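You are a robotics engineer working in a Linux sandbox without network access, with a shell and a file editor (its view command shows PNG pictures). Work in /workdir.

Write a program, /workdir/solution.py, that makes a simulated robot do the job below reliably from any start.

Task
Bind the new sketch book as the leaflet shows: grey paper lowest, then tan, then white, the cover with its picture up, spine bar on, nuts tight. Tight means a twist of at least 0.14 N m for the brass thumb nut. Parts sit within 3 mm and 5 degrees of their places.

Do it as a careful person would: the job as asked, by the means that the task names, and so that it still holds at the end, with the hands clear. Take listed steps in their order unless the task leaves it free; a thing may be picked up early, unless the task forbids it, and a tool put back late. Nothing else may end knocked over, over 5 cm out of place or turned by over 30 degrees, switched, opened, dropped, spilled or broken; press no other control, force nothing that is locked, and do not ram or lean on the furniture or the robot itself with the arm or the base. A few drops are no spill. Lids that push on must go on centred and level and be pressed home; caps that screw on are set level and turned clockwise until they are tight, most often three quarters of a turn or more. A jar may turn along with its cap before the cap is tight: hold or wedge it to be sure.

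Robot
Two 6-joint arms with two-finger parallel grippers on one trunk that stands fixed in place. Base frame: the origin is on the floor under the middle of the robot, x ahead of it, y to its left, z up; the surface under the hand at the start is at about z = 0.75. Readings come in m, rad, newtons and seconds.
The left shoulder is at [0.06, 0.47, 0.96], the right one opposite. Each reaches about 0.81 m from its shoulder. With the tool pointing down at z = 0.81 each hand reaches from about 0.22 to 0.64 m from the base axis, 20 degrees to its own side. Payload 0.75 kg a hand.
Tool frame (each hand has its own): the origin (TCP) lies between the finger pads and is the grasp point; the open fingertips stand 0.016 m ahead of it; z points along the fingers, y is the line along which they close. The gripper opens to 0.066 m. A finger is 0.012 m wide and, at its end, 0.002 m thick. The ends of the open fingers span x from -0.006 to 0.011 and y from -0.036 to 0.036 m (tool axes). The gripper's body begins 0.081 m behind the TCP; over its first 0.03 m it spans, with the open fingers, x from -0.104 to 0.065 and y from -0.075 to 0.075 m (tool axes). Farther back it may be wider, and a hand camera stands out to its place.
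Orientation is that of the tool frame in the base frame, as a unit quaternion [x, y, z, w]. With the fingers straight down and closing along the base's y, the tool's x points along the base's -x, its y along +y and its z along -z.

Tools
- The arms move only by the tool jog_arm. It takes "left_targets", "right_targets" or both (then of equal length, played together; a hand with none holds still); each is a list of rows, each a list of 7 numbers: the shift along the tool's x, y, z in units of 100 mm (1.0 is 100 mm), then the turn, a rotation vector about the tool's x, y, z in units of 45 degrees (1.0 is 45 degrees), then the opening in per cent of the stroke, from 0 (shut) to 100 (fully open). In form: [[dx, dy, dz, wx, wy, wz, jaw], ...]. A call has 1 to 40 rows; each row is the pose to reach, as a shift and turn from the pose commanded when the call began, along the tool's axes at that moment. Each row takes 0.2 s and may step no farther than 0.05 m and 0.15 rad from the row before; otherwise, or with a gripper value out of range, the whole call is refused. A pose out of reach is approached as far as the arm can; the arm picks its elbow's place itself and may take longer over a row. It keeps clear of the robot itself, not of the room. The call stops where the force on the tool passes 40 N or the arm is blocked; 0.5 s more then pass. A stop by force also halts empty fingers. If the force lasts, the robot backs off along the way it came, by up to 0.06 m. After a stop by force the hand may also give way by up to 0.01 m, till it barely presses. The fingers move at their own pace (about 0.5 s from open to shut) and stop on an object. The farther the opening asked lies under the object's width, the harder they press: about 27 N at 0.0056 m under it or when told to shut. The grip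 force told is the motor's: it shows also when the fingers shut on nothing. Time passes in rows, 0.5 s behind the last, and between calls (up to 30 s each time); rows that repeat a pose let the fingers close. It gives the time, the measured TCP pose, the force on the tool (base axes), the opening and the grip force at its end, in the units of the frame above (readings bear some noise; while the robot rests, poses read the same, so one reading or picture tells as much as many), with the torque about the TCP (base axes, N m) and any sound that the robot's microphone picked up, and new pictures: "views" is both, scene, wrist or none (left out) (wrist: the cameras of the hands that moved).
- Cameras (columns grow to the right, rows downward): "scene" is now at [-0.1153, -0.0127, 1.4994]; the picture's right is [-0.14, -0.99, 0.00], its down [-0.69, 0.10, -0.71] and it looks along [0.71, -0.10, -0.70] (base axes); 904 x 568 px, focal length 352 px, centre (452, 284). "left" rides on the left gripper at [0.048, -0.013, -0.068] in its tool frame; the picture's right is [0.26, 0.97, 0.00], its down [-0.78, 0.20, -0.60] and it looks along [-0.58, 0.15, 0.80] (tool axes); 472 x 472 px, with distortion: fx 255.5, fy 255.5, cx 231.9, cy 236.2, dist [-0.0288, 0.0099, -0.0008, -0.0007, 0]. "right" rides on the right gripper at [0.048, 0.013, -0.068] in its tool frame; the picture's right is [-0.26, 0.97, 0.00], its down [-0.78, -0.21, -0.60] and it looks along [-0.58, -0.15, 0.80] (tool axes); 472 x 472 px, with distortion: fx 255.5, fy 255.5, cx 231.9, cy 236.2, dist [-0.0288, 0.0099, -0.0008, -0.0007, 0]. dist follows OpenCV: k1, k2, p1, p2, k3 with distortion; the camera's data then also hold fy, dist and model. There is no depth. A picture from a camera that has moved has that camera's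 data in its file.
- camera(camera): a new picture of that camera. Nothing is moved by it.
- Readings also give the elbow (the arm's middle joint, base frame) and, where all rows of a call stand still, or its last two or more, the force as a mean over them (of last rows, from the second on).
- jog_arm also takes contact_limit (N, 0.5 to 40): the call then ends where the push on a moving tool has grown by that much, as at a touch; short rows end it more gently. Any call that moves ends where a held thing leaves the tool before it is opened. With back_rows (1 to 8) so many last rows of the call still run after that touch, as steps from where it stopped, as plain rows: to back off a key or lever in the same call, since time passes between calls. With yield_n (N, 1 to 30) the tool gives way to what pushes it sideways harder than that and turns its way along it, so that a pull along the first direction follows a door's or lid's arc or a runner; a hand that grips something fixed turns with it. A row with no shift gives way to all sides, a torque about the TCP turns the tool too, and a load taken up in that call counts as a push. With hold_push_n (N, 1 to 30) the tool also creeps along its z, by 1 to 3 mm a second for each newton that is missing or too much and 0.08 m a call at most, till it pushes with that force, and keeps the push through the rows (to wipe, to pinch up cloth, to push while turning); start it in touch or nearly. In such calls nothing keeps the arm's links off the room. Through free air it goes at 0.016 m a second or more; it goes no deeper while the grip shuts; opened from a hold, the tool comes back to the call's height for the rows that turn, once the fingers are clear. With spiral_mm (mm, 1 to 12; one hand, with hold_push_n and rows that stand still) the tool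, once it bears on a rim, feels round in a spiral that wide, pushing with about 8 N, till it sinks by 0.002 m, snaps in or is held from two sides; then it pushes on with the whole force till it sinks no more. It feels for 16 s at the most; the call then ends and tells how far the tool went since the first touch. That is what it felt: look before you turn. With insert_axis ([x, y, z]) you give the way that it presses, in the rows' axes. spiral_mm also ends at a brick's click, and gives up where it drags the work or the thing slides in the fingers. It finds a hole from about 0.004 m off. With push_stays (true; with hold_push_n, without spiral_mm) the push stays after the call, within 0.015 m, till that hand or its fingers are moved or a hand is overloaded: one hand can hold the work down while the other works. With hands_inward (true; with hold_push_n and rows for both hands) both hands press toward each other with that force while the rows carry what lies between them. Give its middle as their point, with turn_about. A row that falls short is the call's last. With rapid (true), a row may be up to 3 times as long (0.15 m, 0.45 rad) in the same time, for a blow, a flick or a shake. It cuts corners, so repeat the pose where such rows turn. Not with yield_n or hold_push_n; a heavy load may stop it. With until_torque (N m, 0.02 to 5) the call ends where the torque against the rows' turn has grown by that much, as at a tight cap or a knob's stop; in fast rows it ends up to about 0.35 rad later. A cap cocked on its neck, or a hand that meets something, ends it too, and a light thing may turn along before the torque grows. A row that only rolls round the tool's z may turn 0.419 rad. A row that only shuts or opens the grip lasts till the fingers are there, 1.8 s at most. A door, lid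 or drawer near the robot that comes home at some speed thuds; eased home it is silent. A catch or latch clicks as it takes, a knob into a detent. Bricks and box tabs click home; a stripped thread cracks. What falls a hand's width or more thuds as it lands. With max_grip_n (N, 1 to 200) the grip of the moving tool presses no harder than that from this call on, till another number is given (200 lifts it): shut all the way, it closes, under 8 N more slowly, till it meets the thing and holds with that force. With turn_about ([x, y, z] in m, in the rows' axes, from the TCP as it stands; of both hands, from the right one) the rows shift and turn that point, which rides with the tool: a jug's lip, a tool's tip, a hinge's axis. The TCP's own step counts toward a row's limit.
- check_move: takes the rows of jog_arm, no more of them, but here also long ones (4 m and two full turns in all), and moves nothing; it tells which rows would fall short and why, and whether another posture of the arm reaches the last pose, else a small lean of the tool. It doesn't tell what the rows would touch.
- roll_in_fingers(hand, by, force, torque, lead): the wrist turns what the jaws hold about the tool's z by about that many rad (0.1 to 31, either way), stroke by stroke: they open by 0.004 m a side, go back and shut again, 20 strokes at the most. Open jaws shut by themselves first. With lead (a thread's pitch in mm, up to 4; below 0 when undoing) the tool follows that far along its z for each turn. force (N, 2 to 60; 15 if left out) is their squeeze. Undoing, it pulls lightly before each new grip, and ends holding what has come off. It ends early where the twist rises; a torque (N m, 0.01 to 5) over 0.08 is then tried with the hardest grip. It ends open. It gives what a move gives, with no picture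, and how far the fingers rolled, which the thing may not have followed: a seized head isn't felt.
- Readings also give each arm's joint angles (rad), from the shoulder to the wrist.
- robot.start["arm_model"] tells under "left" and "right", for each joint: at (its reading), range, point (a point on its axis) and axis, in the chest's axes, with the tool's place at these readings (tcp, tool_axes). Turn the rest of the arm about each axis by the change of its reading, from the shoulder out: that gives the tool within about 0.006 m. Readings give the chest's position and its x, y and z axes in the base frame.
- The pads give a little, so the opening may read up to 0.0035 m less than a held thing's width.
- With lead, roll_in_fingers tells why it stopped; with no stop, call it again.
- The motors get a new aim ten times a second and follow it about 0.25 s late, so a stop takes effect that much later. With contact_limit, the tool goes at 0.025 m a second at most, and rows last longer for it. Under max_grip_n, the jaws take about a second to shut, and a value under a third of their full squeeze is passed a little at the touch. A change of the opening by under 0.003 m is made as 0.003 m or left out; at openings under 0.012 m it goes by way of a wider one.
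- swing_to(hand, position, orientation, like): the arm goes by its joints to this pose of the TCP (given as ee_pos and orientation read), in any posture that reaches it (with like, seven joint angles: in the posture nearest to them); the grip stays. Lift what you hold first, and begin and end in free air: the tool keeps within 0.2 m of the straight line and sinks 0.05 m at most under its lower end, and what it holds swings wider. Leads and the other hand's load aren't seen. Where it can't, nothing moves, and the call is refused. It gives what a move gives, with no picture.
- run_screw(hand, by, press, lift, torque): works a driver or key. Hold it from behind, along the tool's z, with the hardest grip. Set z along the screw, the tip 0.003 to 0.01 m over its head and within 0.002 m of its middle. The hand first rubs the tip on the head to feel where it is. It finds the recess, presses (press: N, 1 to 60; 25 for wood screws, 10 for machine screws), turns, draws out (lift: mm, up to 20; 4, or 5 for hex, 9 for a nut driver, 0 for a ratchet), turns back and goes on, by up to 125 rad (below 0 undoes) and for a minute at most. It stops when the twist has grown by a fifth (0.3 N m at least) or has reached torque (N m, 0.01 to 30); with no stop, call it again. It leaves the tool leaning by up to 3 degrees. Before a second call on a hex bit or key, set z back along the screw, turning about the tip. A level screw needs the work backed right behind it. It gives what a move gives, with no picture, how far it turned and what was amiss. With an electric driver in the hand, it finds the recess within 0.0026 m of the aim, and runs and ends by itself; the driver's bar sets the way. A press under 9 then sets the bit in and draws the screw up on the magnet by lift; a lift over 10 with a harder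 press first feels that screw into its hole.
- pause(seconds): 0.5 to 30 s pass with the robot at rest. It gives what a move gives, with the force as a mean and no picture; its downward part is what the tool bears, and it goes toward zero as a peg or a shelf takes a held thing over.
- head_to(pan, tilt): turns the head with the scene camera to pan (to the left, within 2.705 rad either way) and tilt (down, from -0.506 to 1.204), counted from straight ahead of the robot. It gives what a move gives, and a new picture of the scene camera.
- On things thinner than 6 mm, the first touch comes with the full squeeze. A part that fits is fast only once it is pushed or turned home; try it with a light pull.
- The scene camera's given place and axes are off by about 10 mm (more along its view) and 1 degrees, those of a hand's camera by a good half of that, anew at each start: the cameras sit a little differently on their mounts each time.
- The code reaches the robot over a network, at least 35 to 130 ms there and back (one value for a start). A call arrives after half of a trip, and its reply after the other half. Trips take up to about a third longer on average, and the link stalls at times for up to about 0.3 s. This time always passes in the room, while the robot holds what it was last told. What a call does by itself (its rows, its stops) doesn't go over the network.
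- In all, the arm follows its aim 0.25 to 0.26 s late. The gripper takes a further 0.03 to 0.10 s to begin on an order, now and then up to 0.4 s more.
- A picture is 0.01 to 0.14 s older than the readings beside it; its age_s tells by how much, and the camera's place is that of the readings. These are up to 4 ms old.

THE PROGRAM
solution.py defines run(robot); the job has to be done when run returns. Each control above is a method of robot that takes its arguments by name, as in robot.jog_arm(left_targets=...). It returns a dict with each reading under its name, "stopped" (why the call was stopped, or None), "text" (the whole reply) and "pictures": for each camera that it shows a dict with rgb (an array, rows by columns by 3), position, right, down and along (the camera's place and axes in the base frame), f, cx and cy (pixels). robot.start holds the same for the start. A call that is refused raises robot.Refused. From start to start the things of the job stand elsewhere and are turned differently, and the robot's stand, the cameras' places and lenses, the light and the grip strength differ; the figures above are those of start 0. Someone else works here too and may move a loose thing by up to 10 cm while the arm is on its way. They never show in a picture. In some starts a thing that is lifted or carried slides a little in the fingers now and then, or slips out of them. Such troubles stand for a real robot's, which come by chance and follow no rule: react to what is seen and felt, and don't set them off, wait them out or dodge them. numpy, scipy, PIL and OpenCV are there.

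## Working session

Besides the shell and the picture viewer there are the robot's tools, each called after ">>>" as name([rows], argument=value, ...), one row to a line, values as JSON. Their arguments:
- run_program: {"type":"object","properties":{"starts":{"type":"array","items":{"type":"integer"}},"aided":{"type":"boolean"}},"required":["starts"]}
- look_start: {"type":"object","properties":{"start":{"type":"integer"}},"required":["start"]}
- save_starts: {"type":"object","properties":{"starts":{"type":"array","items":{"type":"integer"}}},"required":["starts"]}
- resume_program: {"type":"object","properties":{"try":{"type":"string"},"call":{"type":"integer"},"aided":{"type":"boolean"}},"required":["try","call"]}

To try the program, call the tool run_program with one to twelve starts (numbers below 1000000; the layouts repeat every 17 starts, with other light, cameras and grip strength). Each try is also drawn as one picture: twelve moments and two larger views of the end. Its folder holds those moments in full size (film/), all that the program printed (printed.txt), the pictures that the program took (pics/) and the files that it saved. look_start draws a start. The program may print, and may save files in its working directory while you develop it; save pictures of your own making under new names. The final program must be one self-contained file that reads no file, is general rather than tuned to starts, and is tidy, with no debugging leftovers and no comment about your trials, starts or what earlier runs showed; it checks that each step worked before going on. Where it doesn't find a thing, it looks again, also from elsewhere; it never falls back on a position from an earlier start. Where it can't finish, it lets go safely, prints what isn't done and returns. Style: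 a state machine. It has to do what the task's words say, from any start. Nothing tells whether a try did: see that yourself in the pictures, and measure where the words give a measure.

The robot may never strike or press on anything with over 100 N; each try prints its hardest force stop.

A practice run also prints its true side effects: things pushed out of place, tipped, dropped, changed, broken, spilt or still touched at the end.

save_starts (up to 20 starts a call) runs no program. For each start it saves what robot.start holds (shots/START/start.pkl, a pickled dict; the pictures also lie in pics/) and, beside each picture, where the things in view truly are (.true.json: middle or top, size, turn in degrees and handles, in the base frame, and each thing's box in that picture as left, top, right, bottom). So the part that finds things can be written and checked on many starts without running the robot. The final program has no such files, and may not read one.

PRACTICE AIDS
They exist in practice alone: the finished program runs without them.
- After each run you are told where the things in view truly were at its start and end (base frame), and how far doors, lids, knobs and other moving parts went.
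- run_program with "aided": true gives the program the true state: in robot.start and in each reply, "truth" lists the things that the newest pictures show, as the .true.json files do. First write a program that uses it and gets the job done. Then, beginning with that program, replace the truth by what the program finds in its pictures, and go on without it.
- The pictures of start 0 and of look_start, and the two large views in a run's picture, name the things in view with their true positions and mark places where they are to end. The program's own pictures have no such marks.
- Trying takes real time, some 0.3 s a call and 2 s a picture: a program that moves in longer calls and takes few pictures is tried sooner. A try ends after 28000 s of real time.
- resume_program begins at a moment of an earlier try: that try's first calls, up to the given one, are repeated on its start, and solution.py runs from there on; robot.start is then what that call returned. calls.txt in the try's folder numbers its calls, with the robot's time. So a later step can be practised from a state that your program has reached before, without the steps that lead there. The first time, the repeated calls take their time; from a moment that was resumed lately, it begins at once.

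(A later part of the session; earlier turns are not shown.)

```bash
cd /workdir && python - <<'E'
import glob,re
n=0; small=0
for d in sorted(glob.glob('runs/0[456]*/log.txt')):
    L=[l for l in open(d) if not l.startswith('    fit') and 'colour' not in l and 'truth' not in l]
    n+=sum('== release_plate' in l for l in L)
    seq=[]
    for i,l in enumerate(L):
        if '== retake' in l or '== wipe' in l:
            m=re.search(r'seated \[(.*?)\]',L[i-1]); 
            if not m: continue
            v=[float(x) for x in m[1].replace('|','').split()]
            nxt=next((x for x in L[i+1:] if 'TROUBLE' in x or '== thread' in x),'')
            big=v[2]>4
            small+=not big
            seq.append(('R' if 'retake' in l else 'W')+(('(z%.0f rx%.0f ry%.0f rz%.0f %s)'%(v[2],v[3],v[4],v[5],'ok' if 'thread' in nxt else re.sub(r'.*TROUBLE the (\w+).*\n',r'\1',nxt))) if big else ''))
    if any(len(s)>1 for s in seq) or len(seq)>2: print(d[5:-8],' '.join(seq))
print(n,'releases',small,'small wipes')
E
```

```text
042_start22 W W(z4 rx1 ry0 rz-0 grey) W
050_start51 R(z11 rx0 ry9 rz2 ok)
052_start57 W R(z11 rx1 ry9 rz2 ok)
054_start57 R(z11 rx1 ry9 rz2 ok)
064_start101 W R(z11 rx0 ry9 rz2 ok)
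064_start102 R(z11 rx0 ry9 rz2 ok)
064_start103 R(z11 rx1 ry8 rz2 ok)
064_start93 R(z11 rx1 ry9 rz2 ok)
064_start95 R(z10 rx0 ry9 rz2 ok)
064_start96 R(z10 rx0 ry9 rz2 ok)
064_start97 W R(z10 rx0 ry9 rz2 ok)
064_start98 R(z11 rx1 ry9 rz2 ok)
066_start105 R(z11 rx1 ry9 rz2 ok)
066_start107 R(z11 rx0 ry9 rz2 ok)
066_start109 R(z11 rx1 ry9 rz2 ok)
066_start110 W R(z10 rx0 ry9 rz2 ok)
066_start111 R(z10 rx0 ry9 rz2 ok)
066_start112 R(z11 rx0 ry9 rz2 ok)
066_start113 R(z10 rx0 ry8 rz-1 grey) W R(z11 rx0 ry9 rz2 front) W(z18 rx6 ry-0 rz1 front)
066_start114 W(z18 rx6 ry0 rz2 front) W(z18 rx6 ry0 rz1 front)
066_start115 W R(z11 rx1 ry9 rz2 ok)
423 releases 26 small wipes
```

```bash
cd /workdir && ls src dev && cat src/d_model.py && cat src/e_hand.py
```

```text
dev:
arm.py
base.py
board.py
build.py
clear.py
crop.py
draw.py
e1.py
e10.py
e11.py
e2.py
e20.py
e21.py
e22.py
e23.py
e3.py
e4.py
e5.py
e6.py
e7.py
e8.py
e9.py
ed.py
embed.py
final.py
final_v1.py
final_v2.py
fing.pkl
fing.py
first.py
kin.py
lg.sh
lib.py
lint.py
mk.sh
mont.py
mv.py
n1.py
n10.py
n11.py
n12.py
n13.py
n14.py
n15.py
n16.py
n17.py
n18.py
n19.py
n2.py
n20.py
n21.py
n22.py
n23.py
n24.py
n3.py
n30.py
n31.py
n4.py
n40.py
n41.py
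n5.py
n50.py
n6.py
n60.py
n61.py
n7.py
n8.py
n9.py
pk.py
pre_wrap.py
reg.py
res.sh
res1.pkl
res2.pkl
res3.pkl
rise.py
seats.py
seats2.py
show.py
st.py
strokes.py
sum.sh
t0.py
t1.py
t2.py
t3.py
t4.py
t5.py
t6.py
t7.py
t8.py
turns.py
vis0.py
w1.py
w2.py
w3.py
w4.py
x1.py
x10.py
x11.py
x12.py
x13.py
x2.py
x3.py
x4.py
x5.py
x6.py
x7.py
x8.py
x9.py
yaw.py
z_debug.py

src:
a_geo.py
c_vision.py
d_model.py
e_hand.py
f_search.py
g_bench.py
h_job.py
# ------------------------------------------------------------------ the kit
# The board's frame: origin on the board's top under the middle of the jig,
# x away from the robot, y towards the posts, z up.

WOOD, BEECH, WALNUT = (165, 148, 112), (160, 122, 88), (120, 82, 65)
DARK, BRASS, RUBBER = (50, 50, 56), (150, 115, 30), (45, 45, 45)

TABLE_Z, BACK_Z, WALL_Z, TIP_Z = -0.012, 0.027, 0.0315, 0.060
POST_X, POST_Y, POST_R, HOLE_R = (-0.047, 0.0, 0.047), 0.081, 0.0024, 0.0033
RACK_X, RACK_Z, SLOTS_Y = -0.010, 0.005, (-0.205, -0.250, -0.2935, -0.340)
RACK_PLAY = spread([0.002, 0.002, 0.003], [1, 0.7, 0.7])

BOARD = [
    block((-0.170, 0.350), (-0.385, 0.315), (TABLE_Z, 0), WOOD),
    block((-0.0762, 0.0762), (-0.0494, 0.1033), (0, 0.024), BEECH),
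    block((-0.0763, 0.0763), (0.0955, 0.1037), (0.024, WALL_Z), BEECH),
    *(block((s * 0.0685, s * 0.0763), (-0.048, 0.1037), (0.024, WALL_Z), BEECH) for s in (-1, 1)),
    *(block((x - 0.005, x + 0.005), (0.150, 0.200), (0, 0.010), BEECH) for x in (-0.034, 0.014)),
]
TABLE = block((-0.20, 0.60), (-1.2, 0.6), (-0.04, TABLE_Z), (155, 162, 165))
LEAFLET = Solid(shifted(0.155, -0.035) @ turned(Y, 23.5) @ shifted(0.001, 0, 0.145),
                (0.002, 0.42, 0.29), (195, 195, 198))
SURROUNDINGS = [
    TABLE, LEAFLET,
    *(block((x - 0.0067, x + 0.0067), (-0.3535, -0.1915), (0, 0.031), WALNUT) for x in (-0.0335, 0.0135)),
    # the jig's inner faces lie in shadow
    block((-0.0684, 0.0684), (0.0952, 0.0954), (0.024, WALL_Z), DARK),
    *(block((s * 0.0682, s * 0.0684), (-0.048, 0.0954), (0.024, WALL_Z), DARK) for s in (-1, 1)),
    block((-0.0684, 0.0684), (-0.048, 0.0954), (0.024, 0.0242), DARK),
]
BACK_COVER = block((-0.0675, 0.0675), (-0.095, 0.095), (0.024, BACK_Z), DARK)


def posts(low, high, places=POST_X):
    return [Solid(shifted(x, POST_Y, (low + high) / 2), (2 * POST_R, 2 * POST_R, high - low), BRASS, True)
            for x in places]


@dataclass
class Part:
    """A flat part with three holes. Its frame: origin under the middle hole, z up, x along the holes."""
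    name: str
    size: tuple
    colour: tuple
    hole_y: float              # of the holes, from the part's middle
    grip: tuple = ()           # of the fingers on a plate: how far from its edge, and y from its holes

    @property
    def solid(self):
        holes = tuple((x, self.hole_y, HOLE_R) for x in POST_X)
        return Solid(shifted(0, -self.hole_y, self.size[2] / 2), self.size, self.colour, holes=holes)

    @property
    def hold(self):
        """The tool's pose on a plate: by its faces, at the edge that is nearest to the robot."""
        way = rot(Z * -63 * DEG) @ Y
        return pose((self.grip[0] - self.size[0] / 2, self.grip[1], self.size[2] / 2), np.c_[np.cross(Z, way), Z, way])

    def in_rack(self, slot_y):
        above_foot = self.size[1] / 2 - self.hole_y
        return shifted(RACK_X, slot_y - self.size[2] / 2, RACK_Z + above_foot) @ turned(X, -90)


GREY = Part("grey paper", (0.131, 0.186, 0.005), (130, 132, 140), 0.079, (0.016, -0.125))
TAN = Part("tan paper", (0.131, 0.186, 0.005), (170, 138, 88), 0.079, (0.016, -0.125))
WHITE = Part("white paper", (0.131, 0.186, 0.005), (195, 195, 193), 0.079, (0.016, -0.125))
COVER = Part("front cover", (0.135, 0.190, 0.003), DARK, 0.081, (0.026, -0.122))
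BAR = Part("spine bar", (0.135, 0.024, 0.008), WALNUT, 0.0)
PICTURE = block((-0.0357, 0.0357), (-0.1435, -0.0434), (0.003, 0.0034), (190, 200, 210))    # in the cover's frame
PLATES = (GREY, TAN, WHITE, COVER)
PARTS = (*PLATES, BAR)

# The nut's frame: origin in its middle, z towards its closed top.
NUT = [Solid(shifted(z=0.0021), (0.0198, 0.0198, 0.0076), BRASS, True, ((0, 0, 0.0094),)),
       Solid(shifted(z=-0.00385), (0.0128, 0.0128, 0.0043), BRASS, True, ((0, 0, 0.0028),))]
NUT_RESTS = {0: 0.006, 40: 0.009, 85: 0.010, 180: 0.006}    # how a nut can lie: its lean -> height of its middle


class Finger:
    """One finger in the tool's frame, as a convex solid with three edges that show well."""
    CORNERS = np.array([[0.0092, 0, 0.016], [-0.0006, 0, 0.016], [-0.0189, 0.0049, -0.035],
                        [0.0092, 0.002, 0.016], [0.0149, 0.0139, -0.012], [0.0200, 0.0246, -0.037],
                        [0.0200, 0.0051, -0.037], [-0.0189, 0.0246, -0.035]])
    round, colour = False, RUBBER

    def __init__(self, corners):
        self.corners = corners

    @classmethod
    def pair(cls, width):
        return [cls((cls.CORNERS + [0, width / 2, 0]) * [1, side, 1]) for side in (-1, 1)]

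    def at(self, T):
        return Finger(apply(T, self.corners))

    def hit(self, rays):
        planes = ConvexHull(self.corners).equations
        towards = rays @ planes[:, :3].T + 1e-12
        reach = -planes[:, 3] / towards
        depth = np.where(towards < 0, reach, 0).max(1)
        depth[depth > np.where(towards > 0, reach, np.inf).min(1)] = np.inf
        return depth, np.zeros_like(rays)

    def outline(self, eye, step=0.0005):
        points, ways = [], []
        for a, b in self.corners[[[0, 1], [1, 2], [3, 4]]]:
            s = np.arange(2 * step, norm(b - a) - 2 * step, step)
            points.append(a + s[:, None] * unit(b - a))
            ways.append(np.tile(unit(b - a) * step, (len(s), 1)))
        return np.vstack(points), np.vstack(ways), np.zeros(sum(map(len, points)), bool)


@functools.cache
def hand_skin(width):
    """Points on the outside of the fingers, the camera, the gripper's body and the wrist, in the tool's frame."""
    share = np.linspace(0, 1, 12)[:, None]
    points = [a + share * (b - a) for finger in Finger.pair(width)
              for a, b in itertools.combinations(finger.corners, 2)]
    for x, y, z in (((-0.025, 0.025), width / 2 + 0.03, (-0.055, -0.045)),
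                    ((-0.03, 0.03), width / 2 + 0.04, (-0.081, -0.06)),
                    ((0.03, 0.065), 0.03, (-0.111, -0.057)), ((-0.04, 0.04), 0.075, (-0.111, -0.081)),
                    ((-0.108, 0), 0.04, (-0.17, -0.078)), ((-0.14, -0.11), 0.04, (-0.18, -0.10)),
                    ((-0.04, 0.04), 0.04, (-0.24, -0.111))):
        axes = [np.linspace(low, high, 2 + int((high - low) / 0.012)) for low, high in (x, (-y, y), z)]
        points.append(np.stack(np.meshgrid(*axes), -1).reshape(-1, 3))
    return np.vstack(points)


# ------------------------------------------------------------------ the arms

UPPER_ARM, FOREARM, WRIST = np.array([0.05955, 0, 0.3]), 0.3, 0.1998
LOW = np.array([-3.0, -1.78, 0.06, -3.0, -1.80, -3.0])
HIGH = np.array([3.0, 1.20, 3.05, 3.0, 2.15, 3.0])
ADAPTATION = np.array([0.3, 0.5, 0.5, 0.2, 0.2, 0.2])
REACH = 0.588      # from the shoulder to the wrist, short of the stretched arm
STROKE = 0.066
DOWN = turned(Y, 180)
WRIST_DOWN = np.array([0, 0, 1.5, 0, 1.5, 0])            # the posture for work from above
WRIST_UP = np.array([0.8, 0, 2.5, 1.0, -0.6, -0.6])      # the right arm's posture with a plate


class Trouble(Exception):
    """A step didn't work."""


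def forward(q):
    """The tool's pose from the shoulder."""
    upper = rot(Z * q[0]) @ rot(Y * q[1])
    fore = upper @ rot(Y * q[2])
    R = fore @ rot(Z * q[3]) @ rot(Y * q[4]) @ rot(Z * q[5])
    return pose(upper @ UPPER_ARM + fore[:, 2] * FOREARM + R[:, 2] * WRIST, R)


def backward(T, near):
    """The joint angles for a pose from the shoulder, elbow up, or None."""
    w = T[:3, 3] - T[:3, 2] * WRIST
    upper, kink = norm(UPPER_ARM), math.atan2(UPPER_ARM[0], UPPER_ARM[2])
    cosine = (w @ w - upper ** 2 - FOREARM ** 2) / (2 * upper * FOREARM)
    if abs(cosine) > 0.995:
        return None
    bend = math.acos(cosine)
    waist = math.atan2(w[1], w[0])
    lift = (math.atan2(norm(w[:2]), w[2]) - kink
            - math.atan2(FOREARM * math.sin(bend), upper + FOREARM * cosine))
    M = (rot(Z * waist) @ rot(Y * (lift + bend + kink))).T @ T[:3, :3]
    both = [np.array([waist, lift, bend + kink, math.atan2(s * M[1, 2], s * M[0, 2]),
                      s * math.acos(np.clip(M[2, 2], -1, 1)), math.atan2(s * M[2, 1], -s * M[2, 0])])
            for s in (1, -1)]
    return min(both, key=lambda q: np.abs(q - near)[:5].sum())


def loads(q):
    """Lever arms of the arm's weight at the shoulder, the elbow and the wrist."""
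    wrist = forward(q)[:2, 2] @ [math.cos(q[0]), math.sin(q[0])]
    elbow = 0.3 * math.sin(q[1] + q[2]) + 0.06 * wrist
    return np.array([0.474 * math.sin(q[1] + 0.196) + elbow, elbow, wrist])


def dead_band(q):
    """By how much a resting joint's command exceeds its reading: the middle and half the width."""
    shoulder, elbow, _ = loads(q)
    return (np.array([0, -0.037 * shoulder - 0.003, -0.017 * elbow, 0, 0, 0]),
            np.array([0.0025, 0.005 + 0.024 * abs(shoulder), 0.003 + 0.008 * abs(elbow), 0.002, 0.003, 0.003]))


def between(A, B, step, turn):
    """Poses along the straight way from A to B, without A."""
    twist = to_twist(inv(A) @ B)
    n = max(1, math.ceil(max(norm(twist[:3]) / step, norm(twist[3:]) / turn)))
    return [A @ from_twist(twist * k / n) for k in range(1, n + 1)]


class Link:
    """The robot with its newest readings."""

    def __init__(self, robot):
        self.robot, self.now = robot, dict(robot.start)

    def call(self, name, **arguments):
        try:
            reply = getattr(self.robot, name)(**arguments)
        except self.robot.Refused as refusal:
            raise Trouble(f"{name} was refused: {refusal}")
        self.now.update(reply)
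        return reply

    def view(self, camera):
        return View(self.call("camera", camera=camera)["pictures"][camera])


class Hand:
    """One arm. It is moved in the board's frame and learns its own errors from its camera.

    The errors are a Kalman filter's state: the joints' offsets, their sag, the
    board's place and the camera's seat.
    """
    JOINTS, SAG, BOARD, SEAT = slice(0, 6), slice(6, 9), slice(9, 15), slice(15, 21)

    def __init__(self, link, side):
        self.link, self.side = link, side
        s = 1 if side == "left" else -1
        self.signs = np.array([-s, 1, 1, -s, 1, -s])
        self.shoulder = shifted(0.06, 0.47 * s, 0.96)
        along, right = np.array([-0.5764, 0.153 * s, 0.8027]), np.array([0.2562 * s, 0.9666, 0])
        self.seat = pose((0.0476, -0.0127 * s, -0.068), upright(np.c_[right, np.cross(along, right), along]))
        self.opening = self.width       # what the fingers are told with every move
        self.forget_command()
        self.start_afresh()

    def start_afresh(self):
        self.board, self.errors = np.eye(4), np.zeros(21)
        self.lost = 0                   # pictures in a row in which it hasn't found the board
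        self.doubt = np.diag(np.r_[np.array([0.5, 0.7, 0.7, 1.2, 1.2, 3.5, 0.5, 0.5, 0.3]) * DEG,
                                   0.015, 0.015, 0.003, np.array([0.15, 0.15, 1.2]) * DEG,
                                   0.004, 0.004, 0.006, np.full(3, 0.35 * DEG)] ** 2)

    # ---- where it is

    @property
    def angles(self):
        return np.array(self.link.now[self.side + "_joint angles"])[[0, 1, 3, 4, 5, 6]] * self.signs

    @property
    def width(self):
        return self.link.now[self.side + "_grip_width"]

    @property
    def jaw(self):
        return float(np.clip(self.opening / STROKE * 100, 0, 100))

    def holds(self, width, within=0.003):
        return (self.link.now[self.side + "_finger_force"] > 3
                and abs(self.width + 0.0007 - width) < min(within, width * 0.6))

    @property
    def twist(self):
        """The torque with which the tool turns something clockwise."""
        return -self.tool[:3, 2] @ self.link.now[self.side + "_torque"]

    def bent(self, q, errors):
        return errors[self.JOINTS] + np.insert(errors[self.SAG] * loads(q), [0, 2, 3], 0)

    def root(self, errors):
        return inv(self.board @ from_twist(errors[self.BOARD])) @ self.shoulder

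    def tool_at(self, q, errors):
        return self.root(errors) @ forward(q + self.bent(q, errors))

    @property
    def tool(self):
        return self.tool_at(self.angles, self.errors)

    @property
    def mount(self):
        return self.seat @ from_twist(self.errors[self.SEAT])

    @property
    def camera(self):
        return self.tool @ self.mount

    def solve(self, T, near=WRIST_DOWN, roll=None):
        """The readings at which the tool truly has the pose T (but for its roll, if given), or None."""
        q = backward(inv(self.root(self.errors)) @ T, near)
        if q is None:
            return None
        q = q - self.bent(q, self.errors)
        q[5] = (q[5] + math.pi) % (2 * math.pi) - math.pi if roll is None else roll
        return q if (q > LOW).all() and (q < HIGH).all() else None

    def stretch(self, T):
        """How far the wrist is from the shoulder with the tool at T."""
        return norm(T[:3, 3] - T[:3, 2] * WRIST - self.root(self.errors)[:3, 3])

    def within_reach(self, T):
        """The pose T, leaning back towards the shoulder as far as the arm needs."""
        axis = unit(np.cross(T[:3, 3] - self.root(self.errors)[:3, 3], Z))
        leaning = (pose(T[:3, 3], rot(axis * degrees * DEG) @ T[:3, :3]) for degrees in range(45))
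        return next((U for U in leaning if self.stretch(U) < REACH), T)

    def outwards(self, place):
        """The heading from the shoulder to a place, in degrees."""
        x, y = place[:2] - self.root(self.errors)[:2, 3]
        return math.atan2(y, x) / DEG

    def fits(self, T, obstacles, width, room=0.0015):
        """Whether the arm reaches T from above and the hand has room there."""
        q = self.solve(T)
        if self.stretch(T) > REACH or q is None or np.minimum(q - LOW, HIGH - q)[3:].min() < 0.3:
            return False
        points = apply(T, hand_skin(width))
        return all(solid.distance(points).min() > room for solid in obstacles)

    # ---- what it sees

    def look(self):
        view = self.link.view(self.side)
        view.pose = self.camera
        for finger in placed(inv(self.mount), Finger.pair(self.width)):
            corners = finger.corners[:, :2] / np.maximum(finger.corners[:, 2:], 0.004) * view.focal + view.centre
            tip = corners[:2].mean(0)
            outline = np.vstack([corners, tip + 4 * (corners[[2, 5]] - tip)])
            cv2.fillConvexPoly(view.mask, cv2.convexHull(outline.astype(np.int32)), 1)
        view.mask = cv2.dilate(view.mask, np.ones((9, 9), np.uint8))
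        return view

    def _slopes(self, predict):
        T = predict(self.errors)
        return T, np.array([to_twist(inv(T) @ predict(self.errors + 1e-5 * e)) / 1e-5 for e in np.eye(21)]).T

    def _learn(self, view, model, others, predict, samples, least):
        """Locates a model whose pose in the camera's frame depends on the errors, and updates these."""
        guess, J = self._slopes(predict)
        noise = spread(0.0003, 0.05) ** 2
        fit = locate(view, model, others, guess, np.linalg.cholesky(2 * J @ self.doubt @ J.T + 5 * noise), samples)
        if fit.share < least or fit.count < 40:
            return None
        before, information = self.errors.copy(), fit.information @ inv(np.eye(6) + noise @ fit.information)
        for _ in range(2):
            T, J = self._slopes(predict)
            doubt = inv(inv(self.doubt) + J.T @ information @ J)
            miss = to_twist(inv(T) @ fit.place) + J @ (self.errors - before)
            self.errors = before + doubt @ J.T @ information @ miss
        self.doubt = doubt
        return fit

    def learn_seat(self, view, scenery):
        """Finds the camera's seat from the fingers' edges."""
        mask, view.mask = view.mask, np.zeros_like(view.mask)
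        fit = self._learn(view, Finger.pair(self.width), placed(inv(view.pose), scenery),
                          lambda errors: inv(self.seat @ from_twist(errors[self.SEAT])), 3000, 0.6)
        view.mask = mask
        return fit is not None

    def learn_place(self, view, model, scenery, samples=600):
        """Finds the hand's true pose from a picture of things whose place on the board is known."""
        q, camera, doubt = self.angles, view.pose, self.doubt.copy()

        def predict(errors):
            return inv(self.tool_at(q, errors) @ self.seat @ from_twist(errors[self.SEAT])) @ camera

        for samples, least in ((samples, 0.4), (4000, 0.55)):
            fit = self._learn(view, placed(inv(camera), model), placed(inv(camera), scenery), predict, samples, least)
            if fit:
                view.pose, self.lost = camera @ inv(fit.place), 0
                return
            self.doubt_board(0.01)
        self.doubt = doubt
        self.lost += 1

    def doubt_board(self, shift):
        """Allows for the loose board having been pushed."""
        self.doubt[self.BOARD, self.BOARD] += np.diag([shift, shift, 0, 0, 0, 2 * shift]) ** 2

    # ---- how it moves

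    def row(self, q):
        """A joint command as a row, which counts from the last command."""
        twist = to_twist(inv(forward(self.command)) @ forward(q))
        return [*map(float, twist * np.repeat([10, 4 / math.pi], 3)), self.jaw]

    def allowed(self, poses):
        """Whether the robot would come down to all these poses. It keeps the arm well clear of its own body."""
        path = [self.solve(T, self.angles) for T in poses]
        if any(q is None for q in path):
            return False
        rows = [self.row(q + sum(dead_band(q))) for q in path]
        return "every row is in reach" in self.link.call("check_move", **{self.side + "_targets": rows})["text"]

    def play(self, commands):
        """Sends joint commands as rows. Returns why the move was stopped, or None."""
        path = [self.command]
        for q in commands:
            for n in itertools.count(1):
                leg = np.linspace(path[-1], q, n + 1)
                steps = np.array([to_twist(inv(forward(a)) @ forward(b)) for a, b in zip(leg, leg[1:])])
                if max(norm(steps[:, :3], axis=1).max() / 0.045, norm(steps[:, 3:], axis=1).max() / 0.135,
                       np.abs(leg[1] - leg[0]).max() / 0.2) <= 1:
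                    break
            path += list(leg[1:])
        for first in range(1, len(path), 40):
            chunk = path[first:first + 40]
            reply = self.link.call("jog_arm", **{self.side + "_targets": [self.row(q) for q in chunk]})
            stopped = reply["stopped"]
            self.doubt[self.JOINTS, self.JOINTS] += np.diag(
                np.minimum(np.abs(chunk[-1] - self.command), 0.1) * 0.02) ** 2
            self.command = chunk[-1]
            if stopped:
                self.forget_command()
                return stopped
        return None

    def forget_command(self):
        """Reckons the robot's command anew from the readings, after the robot has changed it by itself."""
        self.command = self.angles + dead_band(self.angles)[0]
        self.long_moves = 0
        self.slack = np.zeros((2, 6))      # what each joint needs beyond its dead band, going down and going up

    def drive(self, path):
        """Goes through joint angles, with each command set beyond the joint's friction."""
        travel = np.ptp([self.angles, *path], axis=0)
        self.slack *= np.exp(-travel / 0.3)
        commands, last, lead, way = [], self.angles, self.command - self.angles, np.zeros(6, int)
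        for q in path:
            moves = np.abs(q - last) > 0.0014
            way = np.where(moves, np.sign(q - last), way).astype(int)
            middle, half = dead_band(q)
            lead = np.where(way == 0, lead, middle + way * half + np.where(way > 0, *self.slack[::-1]))
            last = np.where(moves, q, last)
            commands.append(last + lead)
        stopped = self.play(commands)
        if stopped:
            return stopped
        short = (last - self.angles) * (way != 0)
        if np.abs(short).max() > 0.1:
            self.forget_command()
        elif travel.max() > 0.15:
            self.long_moves += 1
            drift = short * max(0.15, 1 / (self.long_moves + 0.3))
            self.command, short = self.command - drift, short - drift
        self.slack = np.clip(self.slack + short * np.where([way < 0, way > 0], ADAPTATION, 0.2), -0.015, 0.015)
        return None

    def plan(self, poses, step, whole=True):
        path = [self.angles]
        for here, goal in zip([self.tool, *poses], poses):
            for T in between(here, goal, step, step * 3.3):
                q = self.solve(T, path[-1])
                if q is None and whole:
                    raise Trouble(f"the {self.side} hand can't reach {np.round(T[:3, 3], 3)}")
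                path += [] if q is None else [q]
        return path[1:]

    def swing(self, T):
        """Moves the tool straight to T, while the last joint takes the way that its range leaves."""
        here, path, end = self.tool, [self.angles], self.solve(T)
        if end is None:
            raise Trouble(f"the {self.side} hand can't reach {np.round(T[:3, 3], 3)}")
        bend = unit(np.cross(here[:3, 2], T[:3, 2])) * math.acos(np.clip(here[:3, 2] @ T[:3, 2], -1, 1))
        way = T[:3, 3] - here[:3, 3]
        n = math.ceil(max(norm(way) / 0.035, (norm(bend) + abs(end[5] - path[0][5])) / 0.12, 1))
        for s in np.arange(1, n + 1) / n:
            U = pose(here[:3, 3] + s * way, rot(s * bend) @ here[:3, :3])
            q = self.solve(U, WRIST_DOWN, (1 - s) * path[0][5] + s * end[5])
            path += [] if q is None else [q]
        self.go(path[1:])

    def go(self, path):
        stopped = self.drive(path)
        if stopped:
            raise Trouble(f"the {self.side} arm was stopped: {stopped}")

    def move(self, *poses, step=0.035):
        """Moves the tool along straight lines through poses."""
        self.go(self.plan(poses, step))

    def withdraw(self, *poses, step=0.02):
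        """As move, but only as far as the arm reaches."""
        self.go(self.plan(poses, step, whole=False))

    def settle(self, T, within=0.001, tries=3):
        """Corrects the pose until the tool is at T."""
        for _ in range(tries):
            miss = to_twist(inv(self.tool) @ T)
            if norm(miss[:3]) < within and norm(miss[3:]) < 8 * within:
                return
            self.move(T, step=0.01)

    def lower(self, T, within, tries=4):
        """Comes down to T and corrects the pose sideways, but never upwards."""
        for _ in range(tries):
            self.move(shifted(z=np.clip(self.tool[2, 3] - T[2, 3], -0.002, 0)) @ T, step=0.008)
            miss = (self.tool - T)[:3, 3]
            if norm(miss[:2]) < within and -0.004 < miss[2] < 0.002:
                return

    def lean_down(self, shoulder, elbow, rows=1):
        """Sets two resting joints' commands, in halves of their dead bands, so that the hand doesn't creep upwards."""
        command, (middle, half) = self.command.copy(), dead_band(self.angles)
        command[1:3] = (self.angles + middle)[1:3] + half[1:3] * [shoulder, elbow]
        self.play([command] * rows)

    def roll(self, angle, step=0.4):
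        """Turns the last joint alone."""
        n = math.ceil(abs(angle) / step)
        rows = [[0, 0, 0, 0, 0, float(angle * k / n * 4 / math.pi), self.jaw] for k in range(1, n + 1)]
        self.command = self.command + [0, 0, 0, 0, 0, angle]
        if self.link.call("jog_arm", **{self.side + "_targets": rows})["stopped"]:
            self.forget_command()

    def grip(self, opening, rows=3):
        self.opening = opening
        self.play([self.command] * rows)
```

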